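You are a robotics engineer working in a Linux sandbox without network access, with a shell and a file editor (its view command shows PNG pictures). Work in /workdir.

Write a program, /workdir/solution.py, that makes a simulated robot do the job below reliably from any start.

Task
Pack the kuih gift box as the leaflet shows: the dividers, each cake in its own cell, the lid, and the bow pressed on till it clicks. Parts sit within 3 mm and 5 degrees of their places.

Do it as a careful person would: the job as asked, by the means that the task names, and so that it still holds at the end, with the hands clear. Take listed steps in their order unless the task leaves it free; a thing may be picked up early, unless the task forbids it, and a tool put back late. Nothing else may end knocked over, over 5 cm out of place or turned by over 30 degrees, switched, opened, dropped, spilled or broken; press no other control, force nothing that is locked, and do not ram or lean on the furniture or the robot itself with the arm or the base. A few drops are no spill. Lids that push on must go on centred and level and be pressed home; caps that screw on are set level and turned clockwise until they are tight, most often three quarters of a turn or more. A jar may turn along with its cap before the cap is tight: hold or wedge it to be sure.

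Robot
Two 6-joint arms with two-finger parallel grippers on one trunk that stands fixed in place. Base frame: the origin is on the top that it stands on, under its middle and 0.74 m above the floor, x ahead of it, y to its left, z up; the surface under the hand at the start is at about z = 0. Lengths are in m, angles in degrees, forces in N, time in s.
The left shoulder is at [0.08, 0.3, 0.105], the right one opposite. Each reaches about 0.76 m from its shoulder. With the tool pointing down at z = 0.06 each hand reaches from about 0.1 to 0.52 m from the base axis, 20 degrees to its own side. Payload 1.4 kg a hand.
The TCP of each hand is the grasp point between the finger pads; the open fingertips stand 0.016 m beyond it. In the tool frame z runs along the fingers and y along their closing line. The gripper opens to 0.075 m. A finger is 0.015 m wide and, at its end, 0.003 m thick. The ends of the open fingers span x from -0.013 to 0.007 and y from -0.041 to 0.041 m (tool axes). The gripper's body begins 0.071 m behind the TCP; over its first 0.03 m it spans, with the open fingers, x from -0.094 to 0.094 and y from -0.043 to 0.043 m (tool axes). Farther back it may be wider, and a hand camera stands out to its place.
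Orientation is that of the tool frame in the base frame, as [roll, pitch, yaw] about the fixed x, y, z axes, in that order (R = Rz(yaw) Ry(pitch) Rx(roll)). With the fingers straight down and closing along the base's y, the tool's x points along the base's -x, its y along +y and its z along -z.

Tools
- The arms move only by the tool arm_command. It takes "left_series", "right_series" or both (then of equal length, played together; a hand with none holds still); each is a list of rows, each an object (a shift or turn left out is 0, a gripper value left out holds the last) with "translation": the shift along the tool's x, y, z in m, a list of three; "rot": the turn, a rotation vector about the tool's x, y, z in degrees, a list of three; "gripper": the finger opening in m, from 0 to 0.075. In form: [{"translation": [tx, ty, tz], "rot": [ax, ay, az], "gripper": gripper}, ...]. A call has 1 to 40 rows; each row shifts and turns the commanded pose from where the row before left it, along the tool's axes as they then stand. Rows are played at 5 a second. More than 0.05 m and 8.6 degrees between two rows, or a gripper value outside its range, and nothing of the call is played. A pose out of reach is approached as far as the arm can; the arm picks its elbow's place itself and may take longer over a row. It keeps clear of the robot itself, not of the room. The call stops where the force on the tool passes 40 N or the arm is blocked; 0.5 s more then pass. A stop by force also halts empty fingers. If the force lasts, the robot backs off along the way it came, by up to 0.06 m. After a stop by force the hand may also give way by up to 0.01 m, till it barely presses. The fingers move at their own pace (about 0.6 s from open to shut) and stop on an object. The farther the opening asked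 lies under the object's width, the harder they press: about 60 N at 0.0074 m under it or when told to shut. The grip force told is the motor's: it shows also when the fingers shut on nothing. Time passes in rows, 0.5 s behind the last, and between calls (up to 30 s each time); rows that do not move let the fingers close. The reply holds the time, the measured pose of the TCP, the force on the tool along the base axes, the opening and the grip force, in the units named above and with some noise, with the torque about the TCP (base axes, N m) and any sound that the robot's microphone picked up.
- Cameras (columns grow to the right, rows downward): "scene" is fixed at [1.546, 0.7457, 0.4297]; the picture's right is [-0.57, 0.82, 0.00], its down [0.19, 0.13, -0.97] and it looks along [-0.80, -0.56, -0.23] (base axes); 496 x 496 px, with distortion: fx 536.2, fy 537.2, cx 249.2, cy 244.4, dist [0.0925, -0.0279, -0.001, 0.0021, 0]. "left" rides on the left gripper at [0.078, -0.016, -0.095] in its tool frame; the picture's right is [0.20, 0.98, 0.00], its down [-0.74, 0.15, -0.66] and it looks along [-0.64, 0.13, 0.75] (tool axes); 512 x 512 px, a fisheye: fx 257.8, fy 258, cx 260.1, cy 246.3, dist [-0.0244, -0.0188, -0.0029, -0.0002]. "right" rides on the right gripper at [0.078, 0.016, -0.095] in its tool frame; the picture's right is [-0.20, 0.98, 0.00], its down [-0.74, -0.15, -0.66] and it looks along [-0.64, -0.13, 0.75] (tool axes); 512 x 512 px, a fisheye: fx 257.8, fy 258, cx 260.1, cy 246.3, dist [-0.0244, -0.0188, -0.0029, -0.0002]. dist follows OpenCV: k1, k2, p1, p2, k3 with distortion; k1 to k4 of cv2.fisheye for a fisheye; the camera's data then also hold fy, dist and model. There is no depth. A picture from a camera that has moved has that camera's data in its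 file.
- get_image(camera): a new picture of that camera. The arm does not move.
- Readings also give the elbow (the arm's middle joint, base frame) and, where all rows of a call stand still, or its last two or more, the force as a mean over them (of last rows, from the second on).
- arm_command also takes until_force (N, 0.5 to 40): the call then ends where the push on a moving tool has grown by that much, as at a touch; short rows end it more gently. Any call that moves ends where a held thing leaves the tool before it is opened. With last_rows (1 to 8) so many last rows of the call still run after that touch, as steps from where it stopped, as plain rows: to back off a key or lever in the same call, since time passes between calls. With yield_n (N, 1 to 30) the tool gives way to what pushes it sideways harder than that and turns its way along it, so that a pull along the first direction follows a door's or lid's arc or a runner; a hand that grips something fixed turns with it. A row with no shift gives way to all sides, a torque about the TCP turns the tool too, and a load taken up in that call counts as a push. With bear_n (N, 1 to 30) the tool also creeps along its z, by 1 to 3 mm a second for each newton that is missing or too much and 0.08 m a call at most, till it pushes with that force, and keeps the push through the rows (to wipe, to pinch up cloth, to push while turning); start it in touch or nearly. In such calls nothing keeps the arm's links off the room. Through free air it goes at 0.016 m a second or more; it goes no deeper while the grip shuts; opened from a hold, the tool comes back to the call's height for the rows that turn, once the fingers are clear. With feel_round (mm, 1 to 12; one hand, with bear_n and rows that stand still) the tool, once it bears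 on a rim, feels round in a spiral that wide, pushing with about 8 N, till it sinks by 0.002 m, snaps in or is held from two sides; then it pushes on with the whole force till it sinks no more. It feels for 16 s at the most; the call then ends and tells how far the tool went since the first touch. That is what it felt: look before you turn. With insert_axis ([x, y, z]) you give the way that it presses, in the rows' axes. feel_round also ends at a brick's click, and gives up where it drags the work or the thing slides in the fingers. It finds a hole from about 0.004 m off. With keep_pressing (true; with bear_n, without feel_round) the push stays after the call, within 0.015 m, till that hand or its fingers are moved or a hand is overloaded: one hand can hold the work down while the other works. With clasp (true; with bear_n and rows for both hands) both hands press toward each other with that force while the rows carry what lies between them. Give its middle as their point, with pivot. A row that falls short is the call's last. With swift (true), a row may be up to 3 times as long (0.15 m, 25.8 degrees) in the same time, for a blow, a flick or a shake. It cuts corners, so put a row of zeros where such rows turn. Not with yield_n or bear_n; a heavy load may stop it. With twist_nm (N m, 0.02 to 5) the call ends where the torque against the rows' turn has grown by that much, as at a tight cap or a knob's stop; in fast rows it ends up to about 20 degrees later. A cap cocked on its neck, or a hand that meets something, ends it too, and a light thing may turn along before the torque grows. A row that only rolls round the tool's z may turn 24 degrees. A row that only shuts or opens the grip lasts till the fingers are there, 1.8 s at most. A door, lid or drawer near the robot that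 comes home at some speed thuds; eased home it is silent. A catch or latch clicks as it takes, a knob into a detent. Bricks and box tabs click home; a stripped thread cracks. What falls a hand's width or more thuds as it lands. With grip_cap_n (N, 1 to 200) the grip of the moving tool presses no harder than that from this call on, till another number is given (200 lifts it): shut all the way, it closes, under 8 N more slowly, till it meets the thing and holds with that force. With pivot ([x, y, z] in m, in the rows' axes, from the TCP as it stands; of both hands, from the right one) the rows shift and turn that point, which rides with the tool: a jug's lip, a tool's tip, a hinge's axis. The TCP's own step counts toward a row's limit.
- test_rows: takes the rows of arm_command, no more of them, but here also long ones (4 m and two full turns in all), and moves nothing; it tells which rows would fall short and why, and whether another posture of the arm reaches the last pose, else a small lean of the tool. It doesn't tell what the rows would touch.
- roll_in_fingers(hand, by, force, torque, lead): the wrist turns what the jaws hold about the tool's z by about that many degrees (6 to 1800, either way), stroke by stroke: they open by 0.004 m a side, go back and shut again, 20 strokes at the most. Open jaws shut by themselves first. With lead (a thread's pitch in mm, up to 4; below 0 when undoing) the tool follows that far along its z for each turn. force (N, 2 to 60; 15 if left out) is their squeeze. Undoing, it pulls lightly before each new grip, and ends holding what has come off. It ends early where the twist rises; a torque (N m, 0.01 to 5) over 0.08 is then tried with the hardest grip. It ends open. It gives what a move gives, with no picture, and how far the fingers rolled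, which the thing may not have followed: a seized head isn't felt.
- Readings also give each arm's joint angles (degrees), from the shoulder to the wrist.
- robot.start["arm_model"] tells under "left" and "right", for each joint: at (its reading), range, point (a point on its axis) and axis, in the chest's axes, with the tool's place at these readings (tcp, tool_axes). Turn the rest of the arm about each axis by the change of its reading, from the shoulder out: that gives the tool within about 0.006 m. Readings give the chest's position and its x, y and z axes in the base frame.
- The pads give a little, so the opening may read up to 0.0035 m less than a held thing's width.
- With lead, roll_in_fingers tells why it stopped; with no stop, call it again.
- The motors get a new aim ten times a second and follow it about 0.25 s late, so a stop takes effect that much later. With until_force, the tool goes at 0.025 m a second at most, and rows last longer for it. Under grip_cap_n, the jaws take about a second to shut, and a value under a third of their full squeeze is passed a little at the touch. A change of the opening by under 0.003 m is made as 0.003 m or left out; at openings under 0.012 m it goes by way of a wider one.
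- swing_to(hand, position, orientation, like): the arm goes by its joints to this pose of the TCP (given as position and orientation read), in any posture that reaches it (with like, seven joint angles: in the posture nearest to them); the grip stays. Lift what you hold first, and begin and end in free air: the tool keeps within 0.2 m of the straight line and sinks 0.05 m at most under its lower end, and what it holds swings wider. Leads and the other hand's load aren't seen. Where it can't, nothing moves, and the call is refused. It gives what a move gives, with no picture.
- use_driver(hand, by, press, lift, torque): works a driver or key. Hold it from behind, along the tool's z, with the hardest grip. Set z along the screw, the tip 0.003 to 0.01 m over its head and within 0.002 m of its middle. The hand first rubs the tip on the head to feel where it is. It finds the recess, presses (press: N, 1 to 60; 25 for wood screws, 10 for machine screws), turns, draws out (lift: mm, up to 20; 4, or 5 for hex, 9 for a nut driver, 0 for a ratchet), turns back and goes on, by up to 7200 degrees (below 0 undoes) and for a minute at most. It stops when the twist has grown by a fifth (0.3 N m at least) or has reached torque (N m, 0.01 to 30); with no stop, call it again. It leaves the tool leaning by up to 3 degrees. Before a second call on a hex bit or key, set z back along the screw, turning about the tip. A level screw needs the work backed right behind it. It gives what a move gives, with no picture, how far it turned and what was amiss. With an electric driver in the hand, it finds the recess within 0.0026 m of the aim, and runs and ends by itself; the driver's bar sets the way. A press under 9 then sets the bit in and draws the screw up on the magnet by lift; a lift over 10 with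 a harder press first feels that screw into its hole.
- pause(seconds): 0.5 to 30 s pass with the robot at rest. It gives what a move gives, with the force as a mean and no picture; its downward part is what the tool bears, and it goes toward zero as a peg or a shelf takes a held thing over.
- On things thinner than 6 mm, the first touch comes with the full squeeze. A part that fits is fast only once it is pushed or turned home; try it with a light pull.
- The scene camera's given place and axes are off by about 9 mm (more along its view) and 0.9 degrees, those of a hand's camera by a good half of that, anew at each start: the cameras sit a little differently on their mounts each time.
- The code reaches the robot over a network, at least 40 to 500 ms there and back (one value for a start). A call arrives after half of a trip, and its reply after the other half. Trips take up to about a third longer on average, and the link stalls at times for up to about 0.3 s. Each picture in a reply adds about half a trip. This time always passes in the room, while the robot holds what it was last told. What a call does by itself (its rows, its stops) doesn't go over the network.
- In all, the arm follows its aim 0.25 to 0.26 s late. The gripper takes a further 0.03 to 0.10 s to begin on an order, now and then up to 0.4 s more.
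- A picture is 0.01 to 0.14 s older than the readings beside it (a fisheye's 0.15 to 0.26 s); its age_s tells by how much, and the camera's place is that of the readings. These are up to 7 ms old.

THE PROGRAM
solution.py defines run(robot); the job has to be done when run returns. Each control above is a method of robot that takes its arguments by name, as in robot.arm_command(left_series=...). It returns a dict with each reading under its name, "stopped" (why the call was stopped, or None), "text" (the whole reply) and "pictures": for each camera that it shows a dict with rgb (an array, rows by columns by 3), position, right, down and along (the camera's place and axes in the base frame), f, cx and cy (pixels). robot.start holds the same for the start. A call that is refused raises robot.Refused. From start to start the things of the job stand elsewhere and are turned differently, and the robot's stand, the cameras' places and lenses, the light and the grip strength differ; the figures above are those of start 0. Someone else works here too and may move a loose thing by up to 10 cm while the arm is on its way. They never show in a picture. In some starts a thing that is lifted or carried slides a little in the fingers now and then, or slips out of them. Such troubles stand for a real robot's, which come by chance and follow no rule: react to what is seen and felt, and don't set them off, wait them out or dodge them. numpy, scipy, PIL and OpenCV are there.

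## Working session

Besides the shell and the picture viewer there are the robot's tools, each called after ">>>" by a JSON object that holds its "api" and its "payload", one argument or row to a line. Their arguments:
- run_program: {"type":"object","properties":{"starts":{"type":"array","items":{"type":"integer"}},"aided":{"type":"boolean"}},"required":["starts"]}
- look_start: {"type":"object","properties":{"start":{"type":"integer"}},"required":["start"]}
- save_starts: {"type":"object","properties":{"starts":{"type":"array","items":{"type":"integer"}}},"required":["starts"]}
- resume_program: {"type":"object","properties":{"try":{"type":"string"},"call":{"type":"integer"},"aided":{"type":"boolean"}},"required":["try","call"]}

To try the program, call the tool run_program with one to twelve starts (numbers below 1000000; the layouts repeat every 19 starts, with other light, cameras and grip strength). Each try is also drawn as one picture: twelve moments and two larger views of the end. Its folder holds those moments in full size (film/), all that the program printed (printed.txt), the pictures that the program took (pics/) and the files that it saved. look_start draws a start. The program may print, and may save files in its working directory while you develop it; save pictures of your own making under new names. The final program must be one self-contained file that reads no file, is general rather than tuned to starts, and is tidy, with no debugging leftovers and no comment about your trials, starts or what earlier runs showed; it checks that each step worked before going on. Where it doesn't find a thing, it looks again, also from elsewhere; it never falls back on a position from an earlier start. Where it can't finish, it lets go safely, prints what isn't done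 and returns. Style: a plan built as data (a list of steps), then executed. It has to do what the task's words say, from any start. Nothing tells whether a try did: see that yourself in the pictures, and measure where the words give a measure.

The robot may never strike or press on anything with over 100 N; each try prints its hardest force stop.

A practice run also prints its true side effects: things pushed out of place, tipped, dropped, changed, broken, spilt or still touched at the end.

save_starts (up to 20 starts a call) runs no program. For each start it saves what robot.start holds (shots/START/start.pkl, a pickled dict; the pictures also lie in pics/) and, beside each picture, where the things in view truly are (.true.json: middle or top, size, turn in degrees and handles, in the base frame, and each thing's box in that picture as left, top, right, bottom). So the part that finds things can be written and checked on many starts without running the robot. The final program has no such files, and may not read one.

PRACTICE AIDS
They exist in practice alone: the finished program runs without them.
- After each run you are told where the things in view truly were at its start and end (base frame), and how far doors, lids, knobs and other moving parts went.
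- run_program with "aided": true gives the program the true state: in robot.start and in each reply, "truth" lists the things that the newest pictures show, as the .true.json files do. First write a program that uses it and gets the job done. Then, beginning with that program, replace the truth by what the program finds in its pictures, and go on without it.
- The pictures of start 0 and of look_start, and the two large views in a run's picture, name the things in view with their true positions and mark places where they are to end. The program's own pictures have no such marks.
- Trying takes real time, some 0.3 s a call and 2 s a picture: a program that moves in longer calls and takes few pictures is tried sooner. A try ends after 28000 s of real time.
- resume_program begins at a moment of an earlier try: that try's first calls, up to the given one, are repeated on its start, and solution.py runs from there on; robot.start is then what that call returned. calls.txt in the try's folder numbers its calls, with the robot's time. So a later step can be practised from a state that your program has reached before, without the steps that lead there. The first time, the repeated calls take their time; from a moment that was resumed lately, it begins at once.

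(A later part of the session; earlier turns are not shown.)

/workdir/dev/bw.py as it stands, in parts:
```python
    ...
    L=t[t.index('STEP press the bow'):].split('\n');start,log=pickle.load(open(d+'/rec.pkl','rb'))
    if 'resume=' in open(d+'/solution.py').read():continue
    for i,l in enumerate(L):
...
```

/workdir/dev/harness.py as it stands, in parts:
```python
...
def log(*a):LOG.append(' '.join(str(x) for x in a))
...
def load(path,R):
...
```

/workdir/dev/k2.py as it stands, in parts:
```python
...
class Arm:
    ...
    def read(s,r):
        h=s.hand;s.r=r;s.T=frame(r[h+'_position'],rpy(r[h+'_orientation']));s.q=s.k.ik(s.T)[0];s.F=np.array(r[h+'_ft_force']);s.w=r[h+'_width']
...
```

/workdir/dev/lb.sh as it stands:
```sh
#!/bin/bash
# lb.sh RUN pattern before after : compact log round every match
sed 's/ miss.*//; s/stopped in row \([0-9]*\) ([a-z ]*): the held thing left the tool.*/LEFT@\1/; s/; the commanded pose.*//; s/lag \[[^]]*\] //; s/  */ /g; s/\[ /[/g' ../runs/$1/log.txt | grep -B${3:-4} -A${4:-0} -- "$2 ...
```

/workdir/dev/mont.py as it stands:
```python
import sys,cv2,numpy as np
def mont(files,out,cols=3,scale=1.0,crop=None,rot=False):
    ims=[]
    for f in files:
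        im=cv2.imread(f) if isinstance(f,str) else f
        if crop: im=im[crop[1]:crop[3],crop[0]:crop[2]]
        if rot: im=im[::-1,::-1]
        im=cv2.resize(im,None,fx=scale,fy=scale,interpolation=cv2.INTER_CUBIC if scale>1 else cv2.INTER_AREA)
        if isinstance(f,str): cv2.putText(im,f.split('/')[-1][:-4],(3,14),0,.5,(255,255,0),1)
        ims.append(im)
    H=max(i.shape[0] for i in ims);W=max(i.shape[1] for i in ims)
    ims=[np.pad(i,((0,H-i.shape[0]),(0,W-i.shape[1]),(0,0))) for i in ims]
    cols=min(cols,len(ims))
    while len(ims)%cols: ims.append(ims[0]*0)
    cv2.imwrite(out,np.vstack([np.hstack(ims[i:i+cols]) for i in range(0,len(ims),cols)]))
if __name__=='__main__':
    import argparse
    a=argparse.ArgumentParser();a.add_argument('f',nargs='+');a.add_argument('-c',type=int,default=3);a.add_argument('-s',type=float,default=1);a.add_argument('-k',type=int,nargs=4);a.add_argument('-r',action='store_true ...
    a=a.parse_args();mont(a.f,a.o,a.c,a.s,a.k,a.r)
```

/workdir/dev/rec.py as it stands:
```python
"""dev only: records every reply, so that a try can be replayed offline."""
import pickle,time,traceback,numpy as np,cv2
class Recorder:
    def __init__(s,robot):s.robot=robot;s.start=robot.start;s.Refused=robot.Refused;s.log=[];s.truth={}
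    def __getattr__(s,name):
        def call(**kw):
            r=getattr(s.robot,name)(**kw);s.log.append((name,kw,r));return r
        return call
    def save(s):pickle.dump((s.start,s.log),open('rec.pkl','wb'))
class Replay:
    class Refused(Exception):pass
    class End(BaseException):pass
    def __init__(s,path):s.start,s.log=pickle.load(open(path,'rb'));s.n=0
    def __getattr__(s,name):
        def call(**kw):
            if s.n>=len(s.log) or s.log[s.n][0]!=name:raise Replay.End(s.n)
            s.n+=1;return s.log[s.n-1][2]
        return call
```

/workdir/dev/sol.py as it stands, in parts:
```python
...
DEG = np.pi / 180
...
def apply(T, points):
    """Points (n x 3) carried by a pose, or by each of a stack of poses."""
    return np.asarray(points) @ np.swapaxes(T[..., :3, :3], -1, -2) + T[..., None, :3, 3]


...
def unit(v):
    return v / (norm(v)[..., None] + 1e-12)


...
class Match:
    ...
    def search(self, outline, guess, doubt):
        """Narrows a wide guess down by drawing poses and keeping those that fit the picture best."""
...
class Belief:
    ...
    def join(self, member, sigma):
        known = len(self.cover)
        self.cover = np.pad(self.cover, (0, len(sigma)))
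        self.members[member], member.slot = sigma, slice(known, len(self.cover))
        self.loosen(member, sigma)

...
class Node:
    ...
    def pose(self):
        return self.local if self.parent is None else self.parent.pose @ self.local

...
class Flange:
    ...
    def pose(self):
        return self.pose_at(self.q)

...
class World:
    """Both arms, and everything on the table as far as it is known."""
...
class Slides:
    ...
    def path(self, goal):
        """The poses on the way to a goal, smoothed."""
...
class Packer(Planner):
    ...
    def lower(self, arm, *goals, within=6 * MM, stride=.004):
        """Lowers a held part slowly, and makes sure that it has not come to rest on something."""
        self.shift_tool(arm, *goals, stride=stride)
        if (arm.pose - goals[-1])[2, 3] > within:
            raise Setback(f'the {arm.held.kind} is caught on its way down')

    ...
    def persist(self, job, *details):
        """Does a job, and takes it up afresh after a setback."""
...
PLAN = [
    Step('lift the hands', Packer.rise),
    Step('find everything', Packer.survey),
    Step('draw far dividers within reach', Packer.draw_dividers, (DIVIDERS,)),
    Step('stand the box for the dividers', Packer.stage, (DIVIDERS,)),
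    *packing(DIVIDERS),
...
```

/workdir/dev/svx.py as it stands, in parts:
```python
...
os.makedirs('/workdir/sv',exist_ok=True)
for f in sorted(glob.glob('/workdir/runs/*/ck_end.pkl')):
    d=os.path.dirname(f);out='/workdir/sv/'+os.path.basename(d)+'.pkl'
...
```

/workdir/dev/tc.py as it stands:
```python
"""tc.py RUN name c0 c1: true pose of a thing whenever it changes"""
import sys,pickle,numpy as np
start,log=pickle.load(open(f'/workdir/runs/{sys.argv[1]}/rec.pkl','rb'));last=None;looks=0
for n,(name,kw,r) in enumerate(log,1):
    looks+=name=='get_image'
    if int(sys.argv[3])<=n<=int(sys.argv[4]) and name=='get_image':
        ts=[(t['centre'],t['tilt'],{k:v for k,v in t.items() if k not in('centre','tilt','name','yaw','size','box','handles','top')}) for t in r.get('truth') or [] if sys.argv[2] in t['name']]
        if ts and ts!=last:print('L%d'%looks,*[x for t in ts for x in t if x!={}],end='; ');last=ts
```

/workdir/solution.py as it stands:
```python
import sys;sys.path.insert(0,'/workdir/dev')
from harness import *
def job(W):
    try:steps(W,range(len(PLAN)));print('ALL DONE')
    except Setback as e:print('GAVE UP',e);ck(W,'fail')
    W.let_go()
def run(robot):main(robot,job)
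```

```bash
cd /workdir/dev; cat src/d_belief.py src/e_eye.py; cat res.sh
```

```text
# ---------------------------------------------------------------- what is known

class Belief:
    """One Kalman filter over the errors of both arms, their cameras and the places of all things."""

    def __init__(self):
        self.cover, self.members = np.zeros((0, 0)), {}

    def join(self, member, sigma):
        known = len(self.cover)
        self.cover = np.pad(self.cover, (0, len(sigma)))
        self.members[member], member.slot = sigma, slice(known, len(self.cover))
        self.loosen(member, sigma)

    def forget(self):
        """Doubts everything again as at the start."""
        for member, sigma in self.members.items():
            member.forget()
            self.loosen(member, sigma, keep=0)

    def loosen(self, member, sigma, keep=1.):
        """Adds doubt to a member's part of the state; keep is how much of the old error lasts."""
        self.cover[member.slot] *= keep
        self.cover[:, member.slot] *= keep
        self.cover[member.slot, member.slot] += covariance(sigma)

    def fuse(self, J, weight, pull):
        """Takes in a measurement of J @ state that is given in information form."""
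        PJ = self.cover @ J.T
        gain = PJ @ np.linalg.inv(np.eye(len(J)) + weight @ J @ PJ)
        self.cover = self.cover - gain @ weight @ PJ.T
        self.cover = (self.cover + self.cover.T) / 2
        for member in self.members:
            member.correct(gain[member.slot] @ pull)


class Node:
    """A pose that is held relative to a parent node (None: the robot's base frame)."""

    def __init__(self, belief, parent, local, sigma):
        self.belief, self.parent, self.local, self.first = belief, parent, local, (parent, local)
        belief.join(self, sigma)

    @property
    def pose(self):
        return self.local if self.parent is None else self.parent.pose @ self.local

    def jacobian(self):
        """How the node moves, as a twist in the base frame, with each number of the filter's state."""
        J = np.zeros((6, len(self.belief.cover))) if self.parent is None else self.parent.jacobian()
        J[:, self.slot] += adjoint(self.pose)
        return J

    def correct(self, change):
        self.local = self.local @ twist(change)

    def forget(self):
        self.parent, self.local = self.first

    def relabel(self, turn):
        """Turns the node's axes about their z, as a symmetric thing allows."""
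        cover, A = self.belief.cover, adjoint(about(2, -turn))
        self.local = self.local @ about(2, turn)
        cover[self.slot] = A @ cover[self.slot]
        cover[:, self.slot] = cover[:, self.slot] @ A.T

    def put(self, parent, pose, sigma):
        """Starts afresh at this pose in the base frame, riding on another parent."""
        self.parent, self.local = parent, pose if parent is None else inv(parent.pose) @ pose
        self.belief.loosen(self, sigma, keep=0)


class Chain:
    """An arm's nominal kinematics, in closed form and for stacks of poses.

    Joints: heading, shoulder (from upright), elbow (from straight), wrist pitch, wrist yaw, roll.
    """

    def __init__(self, model, chest):
        joints = [0, 1, 3, 4, 5, 6]
        points, axes = np.array(model['point'])[joints] + chest, np.array(model['axis'])[joints]
        tool = frame(np.array(model['tcp']) + chest, np.array(model['tool_axes']).T)
        wrist = points[5] + axes[5] * ((points[4] - points[5]) @ axes[5])
        self.base = points[0] * [1, 1, 0]
        self.shoulder = np.array([norm((points[1] - points[0])[:2]), points[1, 2]])
        self.lengths = norm(np.diff([*points[1:4], wrist], axis=0))
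        self.tip = (tool[:3, 3] - wrist) @ tool[:3, :3]
        sense = np.sign([axes[0, 2], 1, 1, 1, axes[4] @ tool[:3, 0], axes[5] @ tool[:3, 2]])
        travel = (np.array(model['range']).T - model['at'])[:, joints] * DEG
        self.low, self.high = np.sort(self.joints(tool) + sense * travel, axis=0)

    def joints(self, tool):
        """The joint angles for a tool pose; the elbow is straight (0) where it is out of reach."""
        wrist = tool[..., :3, 3] - tool[..., :3, :3] @ self.tip - self.base
        heading = np.arctan2(wrist[..., 1], wrist[..., 0])
        M = about(2, -heading) @ tool
        pitch = np.arctan2(M[..., 0, 2], M[..., 2, 2]) % (2 * np.pi)
        upper, fore, last = self.lengths
        r = norm(wrist[..., :2]) - self.shoulder[0] - last * np.sin(pitch)
        z = wrist[..., 2] - self.shoulder[1] - last * np.cos(pitch)
        elbow = np.arccos(np.clip((r * r + z * z - upper ** 2 - fore ** 2) / (2 * upper * fore), -1, 1))
        lean = np.arctan2(r, z) - np.arctan2(fore * np.sin(elbow), upper + fore * np.cos(elbow))
        return np.stack([heading, lean, elbow, pitch - lean - elbow, -np.arcsin(np.clip(M[..., 1, 2], -1, 1)),
                         np.arctan2(M[..., 1, 0], M[..., 1, 1])], -1)

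    def links(self, q):
        """The places of the shoulder, the elbow and the two wrist joints."""
        angles = np.cumsum(q[..., 1:4], -1)
        steps = self.lengths[:, None] * np.stack([np.sin(angles), np.cos(angles)], -1)
        r, z = np.moveaxis(self.shoulder + np.tri(4, 3, -1) @ steps, -1, 0)
        return self.base + np.stack([r * np.cos(q[..., :1]), r * np.sin(q[..., :1]), z], -1)

    def tool(self, q):
        turn = about(2, q[..., 0]) @ about(1, q[..., 1:4].sum(-1)) @ about(0, q[..., 4]) @ about(2, q[..., 5])
        return frame(self.links(q)[..., 3, :]) @ turn @ frame(self.tip)

    def loads(self, q):
        """The weight's torque on each joint (N m), roughly."""
        links, heading = self.links(q), np.stack([np.cos(q[..., 0]), np.sin(q[..., 0])], -1)
        hand = apply(self.tool(q), [(-.03, 0, -.09)])
        r = (np.concatenate([links, hand], -2)[..., :2] * heading[..., None, :]).sum(-1)
        weights = np.array([0, 10, 7, 6, 7])
        return np.stack([(r[..., k + 1:] - r[..., k:k + 1]) @ weights[k + 1:] for k in range(3)], -1)


class Flange:
    """The tool as it truly stands for given motor angles: joint offsets, sag and a shifted base."""

    LASH = .08 * DEG
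    USUAL = np.array([0, .2, -.3, 0, 0, 0, .05, .055, .3]) * DEG     # six joint offsets, and three sags a N m

    def __init__(self, belief, chain, q):
        self.chain, self.q, self.lash, self.errors = chain, q, 0., self.USUAL
        self.base = Node(belief, None, frame(chain.base + [.0028, 0, -.0018]) @ about(1, -.75 * DEG),
                         spread(2, 2, 2, .2, .2, .1))
        belief.join(self, np.array([.5, .4, .4, 2.8, 1.8, 2.6, .03, .03, .1]) * DEG)
        # The arm is set up so that joint offsets leave the TCP in place when it points down at mid reach.
        middle = chain.joints(frame(chain.base + [.33, 0, .1]) @ about(1, np.pi))
        self.pinned = (chain.tool(middle + 1e-6 * np.eye(6)) - chain.tool(middle))[:, :3, 3].T / 1e-6

    def correct(self, change):
        self.errors = self.errors + change

    def forget(self):
        """The wrist's offsets are the large ones: what was learnt of them stays as the first guess."""
        self.errors = np.r_[self.USUAL[:3], self.errors[3:6], self.USUAL[6:]]

    def bent(self, q):
        """True minus read joint angles."""
        return self.errors[:6] + (self.errors[6:] * self.chain.loads(q)) @ np.eye(3, 6, 1) + self.lash * np.eye(6)[0]

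    def mounting(self):
        return self.base.pose @ frame(-self.chain.base - self.pinned @ self.errors[:6])

    def pose_at(self, q):
        return self.mounting() @ self.chain.tool(q + self.bent(q))

    def joints_for(self, pose):
        q = self.chain.joints(inv(self.mounting()) @ pose)
        return q - self.bent(q - self.bent(q))

    @property
    def pose(self):
        return self.pose_at(self.q)

    def jacobian(self):
        poses = self.mounting() @ self.chain.tool(self.q + self.bent(self.q) + 1e-6 * np.eye(7, 6, -1))
        screws = untwist(poses[1:] @ inv(poses[0])).T / 1e-6
        J = self.base.jacobian()
        J[:, self.slot] = np.c_[screws - np.eye(6, 3) @ self.pinned, screws[:, 1:4] * self.chain.loads(self.q)]
        return J
IN_PADS = spread(3, .4, 3, .5, 3, .5)           # how far a held thing may slide unnoticed, in the tool's axes

CAKE_IN_PADS = spread(.6, .4, .6, .5, 1, .5)


class Thing(Node):
    """A thing on the table. Its pose counts once it is found; it is missed while it is not seen where it was.

    A cake that may have fallen over is tumbled, until it is seen to stand upright. Its sights are the views of it
    with their best guesses, and facing is the way that its top leaned when it was last set down.
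    """

    def __init__(self, belief, kind):
        super().__init__(belief, None, np.eye(4), np.zeros(6))
        self.kind, self.shape, self.bulk = kind, SHAPES[kind], BULKS[kind]
        self.found, self.missed, self.tumbled, self.seen, self.merit = False, False, False, -2, 0.
        self.family, self.home = kind.split()[-1], None
        self.stood, self.taken_at, self.taken_from = np.eye(4), None, None      # its pose, the tool's and its parent
        self.period, self.sights, self.facing = PERIODS.get(kind, 90) * DEG, {}, np.zeros(2)

    def put(self, parent, pose, sigma):
        super().put(parent, pose, sigma)
        shapes = TUMBLED if self.tumbled else TOPS if isinstance(parent, Thing) and self.kind in TOPS else SHAPES
        self.shape = shapes[self.kind]

    def tumble(self):
        self.tumbled, self.sights = True, {}
        self.put(None, self.pose, ROUGH)

    def forget(self):
        super().forget()
        self.found = self.missed = False

    def play(self):
        """The ways in which a held thing may slide in the pads, in its own axes.

        A cake hangs straight under the pads and does little but sink; the lid may also spin.
        """
        cake = self.family == 'cake'
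        own = spread(.3, .3, 3 if cake else .3, .1, .1, 3 * (self.kind == 'lid'))
        return np.c_[adjoint(inv(self.local)) * (CAKE_IN_PADS if cake else IN_PADS), np.diag(own)]

    def squeeze(self, opening):
        """A cake or the bow gives way between the pads."""
        if self.family in ('cake', 'bow'):
            shape = SHAPES[self.kind]
            self.shape = shape.squeezed(self.local[1, :3], np.clip(opening / 2 / shape.high[1], .5, 1))


GROUND = Shape([('table', brick((-1500, 1500), (-1500, 1500), (-10, 0)))])
WOBBLE = spread(.6, .6, .6, .15, .15, .15)      # what the arm's model leaves unexplained in a new posture
BLUR = spread(.25, .25, .25, .12, .12, .12)     # what a match gets wrong however clear the picture is
NUDGE = spread(3, 3, .3, .1, .1, 3)             # how far a resting thing may have been pushed unnoticed
ROUGH = spread(15, 15, .5, .1, .1, 12)          # how well a thing's pose is known when it is first spotted


@dataclass
class Fixed:
    """A pose that the filter does not change."""
    pose: np.ndarray

    @staticmethod
    def jacobian():
        return 0


class Eye:
    """One hand's tool and camera as nodes of the filter."""

    def __init__(self, belief, side, start):
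        self.belief, self.side = belief, side
        self.chain = Chain(start['arm_model'][side], np.round(start['chest position'], 3))
        picture = start['pictures'][side]
        axes = np.array([picture['right'], picture['down'], picture['along']]).T
        read = self.told(start)
        self.flange = Flange(belief, self.chain, self.chain.joints(read))
        self.tool = Node(belief, self.flange, np.eye(4), WOBBLE)
        mount = inv(read) @ frame(picture['position'], Rotation.from_matrix(axes).as_matrix())
        self.camera = Node(belief, self.tool, mount, spread(3.5, 3.5, 3.5, .5, .5, .5))
        self.opening, self.balance, self.view, self.merits = start[side + '_width'], PALETTE[0], None, []

    def told(self, reply):
        turn = Rotation.from_euler('xyz', reply[self.side + '_orientation'], degrees=True)
        return frame(reply[self.side + '_position'], turn.as_matrix())

    def moved(self, q):
        """Takes in new motor angles: the gears' play changes sides and the unexplained error fades."""
        flange, change = self.flange, q - self.flange.q
        flange.q, flange.lash = q, np.clip(flange.lash - change[0], -flange.LASH, flange.LASH)
        keep = np.exp(-norm(change) / .6)
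        self.tool.local = twist(keep * untwist(self.tool.local))
        self.belief.loosen(self.tool, WOBBLE * np.sqrt(1 - keep ** 2), keep)

    def take(self, picture, empty):
        """Makes a picture the current view; empty fingers in it tell how the camera sits."""
        self.view = View(picture, self.camera.pose, self.balance)
        self.balance, hand = self.view.balance, hand_shape(round(self.opening / MM * 2) / 2)
        if empty:
            match = self.match(self.tool, hand, [], spread(.3, .3, .3, .1, .1, .1))
            if match.share > .5:
                self.accept(self.tool, match, spread(.5, .3, .5, .5, .5, .5))
        self.view.cover(hand, inv(self.camera.local))

    def frozen(self):
        """A copy that keeps the present view and the place it was taken from."""
        eye = copy.copy(self)
        eye.camera = Fixed(self.camera.pose)
        return eye

    def relation(self, node):
        """How a node's pose as the camera sees it depends on the filter's state."""
        return adjoint(inv(node.pose)) @ (node.jacobian() - self.camera.jacobian())

    def scene(self, things):
        seen_from = inv(self.camera.pose)
        return [(GROUND, seen_from)] + [(thing.shape, seen_from @ thing.pose) for thing in things]

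    def match(self, node, shape, others, slack, start=None):
        J = self.relation(node)
        doubt = J @ self.belief.cover @ J.T + covariance(slack)
        return Match(self.view, shape, inv(self.camera.pose) @ node.pose, doubt, self.scene(others), start)

    def accept(self, node, match, blur=BLUR, slack=None):
        """Feeds a match to the filter. One that disagrees with it is put down to the thing having moved."""
        J, soften = self.relation(node), np.linalg.inv(np.eye(6) + match.weight * blur ** 2)
        weight, pull = soften @ match.weight, soften @ match.pull
        doubt = J @ self.belief.cover @ J.T
        scaled = np.linalg.solve(np.eye(6) + weight @ doubt, pull)
        rest = match.offset - doubt @ scaled
        match.surprise = scaled @ doubt @ scaled + rest @ weight @ rest
        if slack is not None and match.surprise > 20:
            self.belief.loosen(node, slack)
        self.belief.fuse(J, weight, pull)
#!/bin/bash
# res.sh RUN k0 [k1]: builds a solution that resumes at step k0
cd /workdir/dev; sed "s/RUN/$1/; s/K0/$2/g; s/K1/${3:-30}/" xr.py > /tmp/xr.py; python3 build.py /tmp/xr.py; grep "CK $2 " ../runs/$1/log.txt
```

```bash
cd /workdir/dev; python3 tc.py 100_start161 bow 488 720; echo; python3 tc.py 100_start161 lid 488 720; echo;  python3 tc.py 100_start165 bow 455 500; echo; python3 tc.py 099_start155 bow 500 600; echo; python3 tc.py 100_start170 bow 400 600
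```

```text
L147 [0.369, -0.192, 0.018] 0 {'foot_top_z': [0.0, 0.036]}; L150 [0.37, -0.192, 0.069] 0 {'foot_top_z': [0.051, 0.087]}; L151 [0.384, 0.294, 0.114] 1 {'foot_top_z': [0.096, 0.132]}; L152 [0.382, 0.29, 0.084] 0 {'foot_top_z': [0.066, 0.102]}; L153 [0.382, 0.293, 0.081] 0 {'foot_top_z': [0.063, 0.1]}; L154 [0.208, 0.443, 0.325] 4 {'foot_top_z': [0.305, 0.345]}; L155 [0.364, -0.187, 0.018] 0 {'foot_top_z': [0.0, 0.036]}; L158 [0.363, -0.184, 0.06] 1 {'foot_top_z': [0.042, 0.079]}; L159 [0.383, 0.294, 0.11] 0 {'foot_top_z': [0.092, 0.128]}; L160 [0.381, 0.294, 0.085] 1 {'foot_top_z': [0.067, 0.104]}; L161 [0.38, 0.292, 0.082] 0 {'foot_top_z': [0.064, 0.1]}; L162 [0.208, 0.442, 0.323] 7 {'foot_top_z': [0.302, 0.345]}; L163 [0.362, -0.182, 0.018] 0 {'foot_top_z': [0.0, 0.036]}; L166 [0.355, -0.172, 0.069] 0 {'foot_top_z': [0.051, 0.088]}; L167 [0.383, 0.292, 0.112] 0 {'foot_top_z': [0.094, 0.13]}; L168 [0.38, 0.292, 0.083] 1 {'foot_top_z': [0.065, 0.102]}; L169 [0.382, 0.293, 0.081] 1 {'foot_top_z': [0.063, 0.099]}; L170 [0.21, 0.444, 0.325] 7 {'foot_top_z': [0.304, 0.346]}; L171 [0.359, -0.18, 0.018] 0 {'foot_top_z': [0.0, 0.036]}; L174 [0.359, -0.182, 0.066] 0 {'foot_top_z': [0.048, 0.084]}; L175 [0.383, 0.292, 0.113] 1 {'foot_top_z': [0.094, 0.131]}; L176 [0.38, 0.293, 0.083] 0 {'foot_top_z': [0.065, 0.101]}; L177 [0.382, 0.292, 0.083] 1 {'foot_top_z': [0.065, 0.101]}; L178 [0.21, 0.443, 0.323] 1 {'foot_top_z': [0.304, 0.341]}; L179 [0.355, -0.179, 0.018] 0 {'foot_top_z': [0.0, 0.036]}; L182 [0.356, -0.179, 0.065] 0 {'foot_top_z': [0.047, 0.083]}; L183 [0.384, 0.295, 0.112] 1 {'foot_top_z': [0.093, 0.13]}; L184 [0.382, 0.291, 0.083] 0 {'foot_top_z': [0.064, 0.101]}; L185 [0.38, 0.292, 0.08] 0 {'foot_top_z': [0.062, 0.098]}; L186 [0.209, 0.444, 0.321] 4 {'foot_top_z':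 [0.301, 0.34]}; L187 [0.352, -0.176, 0.018] 0 {'foot_top_z': [0.0, 0.036]}; L190 [0.351, -0.176, 0.065] 0 {'foot_top_z': [0.047, 0.083]}; L191 [0.382, 0.294, 0.112] 0 {'foot_top_z': [0.094, 0.13]}; L192 [0.379, 0.292, 0.083] 0 {'foot_top_z': [0.065, 0.101]}; L193 [0.381, 0.292, 0.082] 1 {'foot_top_z': [0.064, 0.1]}; L194 [0.208, 0.442, 0.321] 1 {'foot_top_z': [0.303, 0.34]}; L195 [0.344, -0.169, 0.018] 0 {'foot_top_z': [0.0, 0.036]}; L198 [0.343, -0.169, 0.065] 0 {'foot_top_z': [0.047, 0.083]}; L199 [0.381, 0.294, 0.112] 0 {'foot_top_z': [0.094, 0.13]}; L200 [0.379, 0.292, 0.085] 0 {'foot_top_z': [0.067, 0.103]}; 
L147 [0.382, 0.293, 0.042] 0 {'foot_top_z': [0.026, 0.058]}; L154 [0.379, 0.293, 0.042] 0 {'foot_top_z': [0.026, 0.058]}; L162 [0.38, 0.292, 0.042] 0 {'foot_top_z': [0.026, 0.058]}; 
L129 [0.452, -0.138, 0.067] 0 {'foot_top_z': [0.049, 0.085]}; L130 [0.445, 0.137, 0.112] 0 {'foot_top_z': [0.094, 0.13]}; L131 [0.447, 0.139, 0.084] 0 {'foot_top_z': [0.066, 0.103]}; L132 [0.447, 0.137, 0.082] 0 {'foot_top_z': [0.064, 0.1]}; L133 [0.447, 0.138, 0.062] 0 {'foot_top_z': [0.044, 0.08]}; L135 [0.447, 0.138, 0.061] 0 {'foot_top_z': [0.043, 0.079]}; 
L142 [0.546, -0.149, 0.065] 0 {'foot_top_z': [0.047, 0.083]}; L143 [0.271, 0.171, 0.113] 0 {'foot_top_z': [0.095, 0.131]}; L144 [0.27, 0.173, 0.085] 0 {'foot_top_z': [0.067, 0.103]}; L145 [0.27, 0.173, 0.081] 0 {'foot_top_z': [0.063, 0.1]}; L146 [0.266, 0.134, 0.106] 9 {'foot_top_z': [0.084, 0.129]}; L147 [0.544, -0.149, 0.018] 0 {'foot_top_z': [0.0, 0.036]}; L150 [0.545, -0.149, 0.067] 0 {'foot_top_z': [0.049, 0.085]}; L151 [0.272, 0.172, 0.111] 0 {'foot_top_z': [0.093, 0.129]}; L152 [0.271, 0.172, 0.085] 0 {'foot_top_z': [0.067, 0.103]}; L153 [0.27, 0.173, 0.08] 0 {'foot_top_z': [0.062, 0.098]}; L154 [0.264, 0.128, 0.122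] 5 {'foot_top_z': [0.101, 0.142]}; L155 [0.543, -0.15, 0.018] 0 {'foot_top_z': [0.0, 0.036]}; L158 [0.544, -0.15, 0.066] 0 {'foot_top_z': [0.048, 0.084]}; L159 [0.27, 0.172, 0.111] 0 {'foot_top_z': [0.093, 0.129]}; L160 [0.27, 0.172, 0.086] 0 {'foot_top_z': [0.068, 0.104]}; L161 [0.27, 0.172, 0.082] 0 {'foot_top_z': [0.064, 0.1]}; L162 [0.271, 0.172, 0.062] 0 {'foot_top_z': [0.044, 0.08]}; L164 [0.271, 0.173, 0.061] 0 {'foot_top_z': [0.043, 0.079]}; 
L120 [0.447, 0.097, 0.018] 0 {'foot_top_z': [0.0, 0.036]}; L123 [0.448, 0.098, 0.063] 3 {'foot_top_z': [0.044, 0.083]}; L124 [0.329, 0.224, 0.113] 3 {'foot_top_z': [0.093, 0.132]}; L125 [0.327, 0.225, 0.082] 1 {'foot_top_z': [0.063, 0.101]}; L126 [0.327, 0.225, 0.08] 1 {'foot_top_z': [0.062, 0.099]}; L127 [0.325, 0.226, 0.062] 0 {'foot_top_z': [0.044, 0.08]}; L129 [0.325, 0.226, 0.061] 0 {'foot_top_z': [0.043, 0.079]}; 
```

```bash
cd /workdir/dev; cat > bw2.py <<'E'
"""bw2.py RUN...: estimated against true bow-to-stud offset, at the looks before the bow goes down"""
from harness import *
import os,io,contextlib
CFG.update(draw=False,out='/tmp/rp');os.makedirs('/tmp/rp',exist_ok=True)
old=World.look
def look(W,arm,*w):
    r=old(W,arm,*w)
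    if arm.held is W.bow and W.lid in w and W.bow.pose[2,3]<.075:
        tr={x['name']:np.array(x['centre']) for x in W.robot.log[W.robot.n-1][2]['truth'] if 'centre' in x}
        u=unit((arm.pose[:3,3]-arm.chain.base)[:2]);Rm=np.array([[*u,0],[-u[1],u[0],0],[0,0,1]])
        est=Rm@(apply(W.bow.pose,[(0,0,.018)])[0]-apply(W.lid.pose,[(0,0,.016)])[0])*1e3
        true=Rm@(tr['ribbon bow']-tr['clear lid'])*1e3
        OUT.append(np.r_[true-est,np.arccos(-arm.pose[2,2])/DEG])
    return r
World.look=look
for run in sys.argv[1:]:
    OUT=[]
    if not os.path.exists(f'/workdir/runs/{run}/ck_29.pkl'):continue
    R=Replay(f'/workdir/runs/{run}/rec.pkl');W=load(f'/workdir/runs/{run}/ck_29.pkl',R);R.n=CFG['base']
    try:
        with contextlib.redirect_stdout(io.StringIO()):W.persist(PLAN[29].job,*PLAN[29].details)
    except (Replay.End,Setback) as e:pass
    O=np.array(OUT);print(run,len(O),'true-est',O.mean(0).round(1),O.std(0)[:3].round(1) if len(O)>2 else '')
E
python3 bw2.py $(cd ../runs; ls -d 099_* 100_*) 2>&1 | tail -22;  sed -n '/STEP press the bow/,$p' ../runs/100_start161/log.txt | grep -B3 "SETBACK the bow is caught" | sed 's/lag.*miss/miss/' | cut -c1-100
```

```text
099_start151 2 true-est [ 1.  -0.6 -0.2 19.4] 
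099_start152 2 true-est [ 0.5 -0.  -0.3 19.7] 
099_start153 1 true-est [ 0.7 -0.2 -0.7 19.4] 
099_start154 2 true-est [ 0.2  0.5 -0.1 19.2] 
099_start155 6 true-est [ 0.2  0.1 -0.5 28.1] [0.4 0.3 0.4]
099_start156 2 true-est [ 0.3  0.5  0.1 27.5] 
099_start157 2 true-est [-0.1  0.2 -0.2 19.1] 
099_start158 2 true-est [ 0.4 -0.2 -0.4 35.2] 
100_start159 2 true-est [-0.6  0.5 -0.1 27.5] 
100_start160 2 true-est [-0.2  0.2  0.4 19.6] 
100_start161 14 true-est [ 0.   0.2 -0.3 36.2] [0.4 0.4 0.3]
100_start162 2 true-est [ 0.6  0.3 -0.4 28. ] 
100_start163 2 true-est [ 0.   0.2  0.2 28.2] 
100_start164 2 true-est [ 0.5  0.4 -0.2 35.1] 
100_start165 2 true-est [-0.   0.9 -0.1 35. ] 
100_start166 2 true-est [-0.9  0.2  0.2 35.2] 
100_start168 2 true-est [ 0.2  0.3 -0.2 19.4] 
100_start169 2 true-est [ 0.4 -0.7 -0.8 27.8] 
100_start170 2 true-est [ 2.  -0.4 -1.  18.2] 
  513 t889 l 3 p [374.7 290.4  84.9] miss [-2.  -0.4 -1.5] 0.4
  514 t891 l 3 p [377.8 290.2  85.8] miss [ 1.1  0.3 -0.6] 0.2
  515 t893 l 6 p [381.4 290.   79.9] miss [4.9 0.1 6.1] 1.3
SETBACK the bow is caught on its way down
--
  546 t962 l 3 p [375.5 289.2  86.3] miss [-0.5  0.5 -1.7] 0.4
  547 t963 l 3 p [375.8 289.6  87.6] miss [-0.2  0.3 -0.5] 0.2
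  548 t965 l 7 p [379.9 289.4  82.2] miss [ 4.2 -0.4  6.8] 1.3
SETBACK the bow is caught on its way down
--
look 169 left bow:63,93/204/4266/98 lid:93,96/1585/3134/140  inhand [   8.6   -0.    26.5 -170.1  -2
  580 t1034 l 3 p [377.3 289.4  87.1] miss [-0.3  0.2 -0.7] 0.3
  581 t1036 l 6 p [383.8 289.9  82.2] miss [6.6 0.2 6.8] 1.6
SETBACK the bow is caught on its way down
--
  618 t1112 l 3 p [375.9 289.3  87.4] miss [-0.8  0.  -0.4] 0.3
  619 t1113 l 3 p [376.1 290.2  86.3] miss [-0.7  0.2 -1.5] 0.3
  620 t1115 l 6 p [383.  289.4  84.5] miss [ 6.7 -0.2  9.2] 1.9
SETBACK the bow is caught on its way down
--
  655 t1190 l 3 p [375.6 289.4  89.7] miss [0.5 0.8 1.4] 0.5
  656 t1192 l 3 p [374.4 290.1  87.1] miss [-0.8  0.6 -1.1] 0.2
  657 t1194 l 6 p [378.8 289.1  81.9] miss [3.9 0.4 6.4] 1.3
SETBACK the bow is caught on its way down
--
  690 t1265 l 3 p [376.4 289.6  85.9] miss [ 0.3 -0.1 -1.1] 0.4
  691 t1266 l 3 p [376.1 290.   87.9] miss [0.1 0.3 0.8] 0.2
  692 t1268 l 7 p [382.3 289.6  80.4] miss [ 6.5 -0.9  5.9] 1.5
SETBACK the bow is caught on its way down
--
  726 t1340 l 3 p [375.3 289.9  87.2] miss [ 0.3 -0.5 -0.9] 0.1
  727 t1341 l 3 p [375.6 288.8  88.6] miss [ 0.5 -0.7  0.5] 0.3
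  728 t1343 l 7 p [379.9 288.8  81.3] miss [5.1 0.1 6. ] 1.2
SETBACK the bow is caught on its way down
```

```bash
cd /workdir/dev; cat > sl2.py <<'E'
import glob,re,os,collections
lifts=collections.Counter();out=collections.defaultdict(list)
for d in sorted(glob.glob('/workdir/runs/*')):
    if not os.path.exists(d+'/log.txt') or int(os.path.basename(d)[:3])<60:continue
    s=open(d+'/solution.py').read()
    if 'resume=' in s or 'drop' in s.lower():continue
    kind=None
    for l in open(d+'/log.txt'):
        if l.startswith('WAY') and 'None' not in l:kind=' '.join(l.split()[1:3]).replace(' left','').replace(' right','');lifts[kind]+=1
        if 'LEFT' in l:out[kind].append(os.path.basename(d)[:3]+'/'+d.split('start')[1]+':'+l.split()[0]+' '+re.search(r'w\S+ g\S+',l).group(0))
for k in lifts:print(k,lifts[k],len(out[k]),out[k] if 'cake' not in k else '')
E
python3 sl2.py; sed -n '/STEP press the bow/,$p' ../runs/100_start161/log.txt | grep -B7 -A4 "SETBACK the arm was" | cut -c1-170;  R=../runs/100_start161; python3 mont.py $R/L206.jpg $R/L207.jpg $R/L209.jpg $R/L213.jpg -c 2 -s .55
```

```text
yellow divider 199 0 []
white divider 174 0 []
yellow cake 190 0 
pink cake 202 0 
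blue cake 194 0 
red cake 103 0 
green cake 212 0 
lid 127 0 []
bow 109 0 []
  746 t1387 l 3 p [ 338.7 -162.4   26.6] lag [ 0.7  0.4 -3.2] F [ 0.9 -1.9  0.2] w62.1 g0.1   miss [-1.   1.7 -1.2] 0.5
  747 t1388 l 3 p [ 340.2 -163.8   28. ] lag [ 0.6 -0.5 -2.2] F [-0.1 -0.3  0.3] w62.1 g0.0   miss [0.5 0.2 0.2] 0.2
  748 t1389 l 2 p [ 340.6 -163.7   28. ] lag [ 0.5 -0.6 -2.1] F [-1.8  2.4 -0.2] w52.2 g0.0  
  749 t1392 l 5 p [ 340.9 -165.4   29. ] lag [ 0.1  1.2 -3. ] F [-0.4  0.3  0.2] w39.4 g3.5  
  750 t1394 l 8 p [ 340.5 -166.3   76.6] lag [1.4 1.4 5.8] F [ 1.1 -1.4 -3.4] w39.1 g2.1   miss [-0.7 -1.  -2.3] 0.2
look 206 left bow:75,83/202/3629/108  inhand [  16.8    0.    24.2 -161.3  -21.2   63.2]
  752 t1401 l 24 p [373.5 288.8 121.7] lag [0.7 1.3 1.4] F [-0.9 -0.2 -1.4] w31.6 g0.0 stopped in row 24 (left hand): the held thing left the tool; the commanded pose is 
SETBACK the arm was stopped on its way
  753 t1402 l 4 p [373.5 288.9 121.7] lag [0.  0.1 0. ] F [ 1.1 -0.1  0.7] w31.6 g0.0  
  754 t1405 l 9 p [384.2 303.8 145.4] lag [ 1.8 -0.3  0. ] F [-3.4 -0.8 -2.5] w31.6 g0.1   miss [-1.9  0.5 -1.3] 0.3
look 207 left bow:25,39/178/2289/0 MISSED bow 
  756 t1407 l 3 p [383.4 304.8 150.7] lag [-0.1  0.5 -0.3] F [-3.5 -0.9 -2.8] w31.6 g0.1   miss [-0.   0.8 -1. ] 0.4
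```

View /workdir/dev/v.png

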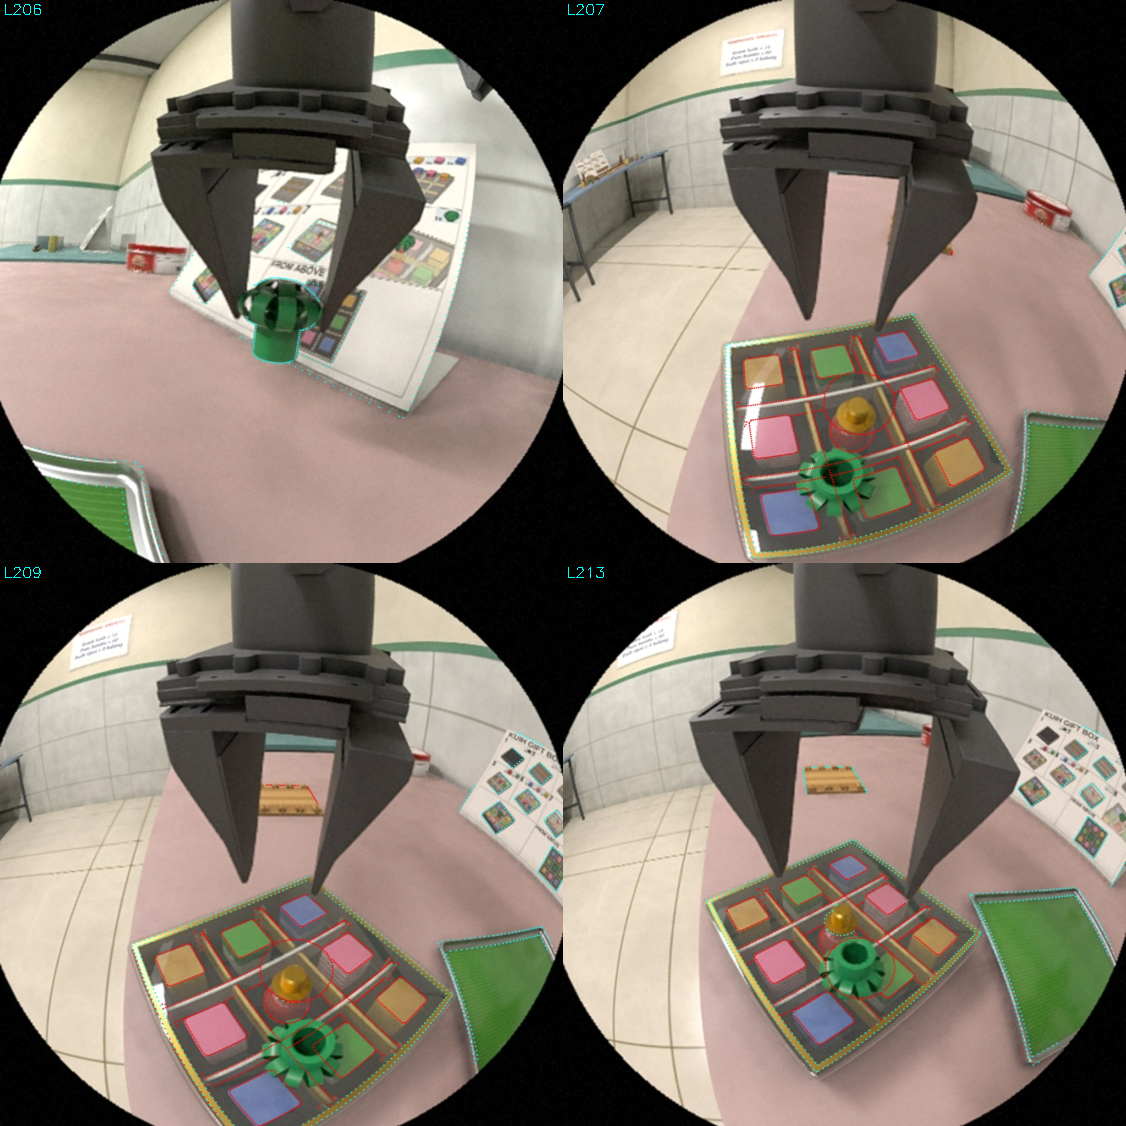

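```bash
cd /workdir/dev; sed -i "s/'LEFT' in l/'left the tool' in l/" sl2.py; python3 sl2.py; for s in 160 162; do echo == $s; ./lb.sh 100_start$s "SETBACK the yellow divider" 4 0 | cut -c1-170 | head -48; done
```

```text
yellow divider 199 0 []
white divider 174 0 []
yellow cake 190 67 
pink cake 202 84 
blue cake 194 85 
red cake 103 79 
green cake 212 59 
lid 127 0 []
bow 109 3 ['065/23:490 w30.4 g0.0', '099/153:348 w31.4 g6.0', '100/161:752 w31.6 g0.0']
== 160
 42 t74 l 3 p [307.1 270.5 69.4] F [0. 0.2 -0.6] w2.1 g50.1 
look 16 left yd:100,100/88/903/107 box:68,87/620/14913/137 inhand [-39. 0.1 41.7 177.2 -0. -31.6]
 44 t76 l 6 p [312.3 277.2 67.6] F [-2.4 -0.4 -0.1] w2.1 g49.5 
 45 t79 l 11 p [311.4 276.6 56.6] F [1.3 -1.3 12.2] w2.1 g50.2 
SETBACK the yellow divider is caught on its way down
--
 56 t102 l 3 p [307.4 270.3 69.8] F [0.2 0. 1. ] w2.1 g50.4 
look 20 left yd:100,100/88/896/108 box:77,92/595/15423/136 inhand [-39. 0.1 41.9 177.1 -0. -31.8]
 58 t104 l 5 p [313.1 276.7 68.4] F [-2. -1.5 -0.9] w2.1 g49.0 
 59 t107 l 11 p [311.8 275.7 56.8] F [1.4 0.1 11.5] w2.1 g49.8 
SETBACK the yellow divider is caught on its way down
--
 69 t128 l 3 p [307.6 270. 70.7] F [-0.4 -0.6 1.2] w2.1 g50.2 
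look 24 left yd:100,97/86/899/108 box:67,84/620/14873/137 inhand [-38.9 0.2 42.4 177. -0.1 -32.3]
 71 t130 l 5 p [312.5 277.5 68.7] F [-1.7 -1.5 0.1] w2.1 g50.1 
 72 t133 l 11 p [311.1 276.1 56.8] F [-0.3 0.6 11.3] w2.1 g49.9 
SETBACK the yellow divider is caught on its way down
--
 82 t155 l 3 p [307.9 269.8 70.3] F [0.5 -0.5 0.9] w2.1 g50.0 
look 28 left yd:100,97/86/912/107 box:77,87/605/15802/135 inhand [-38.9 0.3 42.7 177. -0.1 -32.5]
 84 t157 l 6 p [312.3 277.6 67.7] F [-1.1 -0.8 -0.5] w2.1 g49.5 
 85 t160 l 11 p [311.7 275.8 57. ] F [-0.5 0. 11.5] w2.1 g49.8 
SETBACK the yellow divider is caught on its way down
--
look 32 left yd:100,97/84/902/108 box:68,86/620/15196/136 inhand [-38.9 0.3 42.7 177. -0.1 -32.5]
 97 t183 l 3 p [307.8 270. 69.3] F [-0.3 -0.3 1.8] w2.1 g50.0 
 98 t184 l 5 p [312.7 277.5 68.2] F [-1.7 0.3 -0.7] w2.1 g50.1 
 99 t187 l 11 p [311.3 276.2 56.8] F [-3. 2. 9.3] w2.1 g49.9 
SETBACK the yellow divider is caught on its way down
--
 111 t210 l 3 p [308.2 270.6 69.3] F [-0.3 0.8 0.4] w2.1 g50.5 
 112 t211 l 3 p [308. 269.5 69.4] F [0.3 0.2 -0.1] w2.1 g50.1 
 113 t213 l 6 p [312.8 278.1 68.6] F [-1.7 -0.8 -0.3] w2.1 g49.4 
 114 t216 l 11 p [311.6 276.2 57. ] F [-0.2 0.3 10. ] w2.1 g49.9 
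SETBACK the yellow divider is caught on its way down
== 162
look 40 left yd:72,76/342/2951/110 
 135 t222 l 4 p [389.9 329. 110.5] F [2.7 0.4 1.1] w11.0 g0.0 
look 41 left yd:66,70/274/2860/109 
SITS yellow divider False [0. -0.2 -1.6] 1.5 0.4
SETBACK the yellow divider does not sit right
--
 163 t266 l 6 p [391.1 304.7 68. ] F [-1.3 0.4 -1.1] w2.0 g59.9 
 164 t268 l 11 p [391.4 304.8 56. ] F [-0.6 -0.7 4.9] w2.0 g59.7 
 165 t270 l 7 p [391.4 303.5 46.1] F [-1.9 0.1 8.6] w2.0 g60.2 
 166 t273 l 9 p [390.9 301.1 48.9] F [-1.4 3.1 8.7] w2.0 g60.0 
SETBACK the yellow divider is caught on its way down
--
look 54 left yd:92,95/228/3249/108 box:79,79/1420/22044/131 inhand [-0.6 0.6 30.1 176.5 -1.1 -32.1]
 181 t300 l 6 p [391.5 304.6 68.4] F [-1.3 -0.1 0.4] w2.0 g59.8 
 182 t303 l 11 p [390.7 304.8 54.2] F [-0.3 0.2 2.7] w2.0 g60.5 
 183 t305 l 7 p [390.5 304.4 46.1] F [-1.3 -1.5 9.3] w2.0 g60.3 
SETBACK the yellow divider is caught on its way down
--
 198 t334 l 5 p [391.9 304.8 70.6] F [-0.8 -0.7 -0.1] w2.0 g59.8 
 199 t336 l 11 p [393.1 304.9 58.7] F [0.7 -1.1 6.4] w2.0 g59.3 
 200 t339 l 7 p [392.3 303.5 48.1] F [-0.8 -0.6 7.5] w2.0 g60.1 
 201 t341 l 9 p [391.7 302.6 47.5] F [2.6 1.9 8. ] w2.0 g60.1 
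SETBACK the yellow divider is caught on its way down
```

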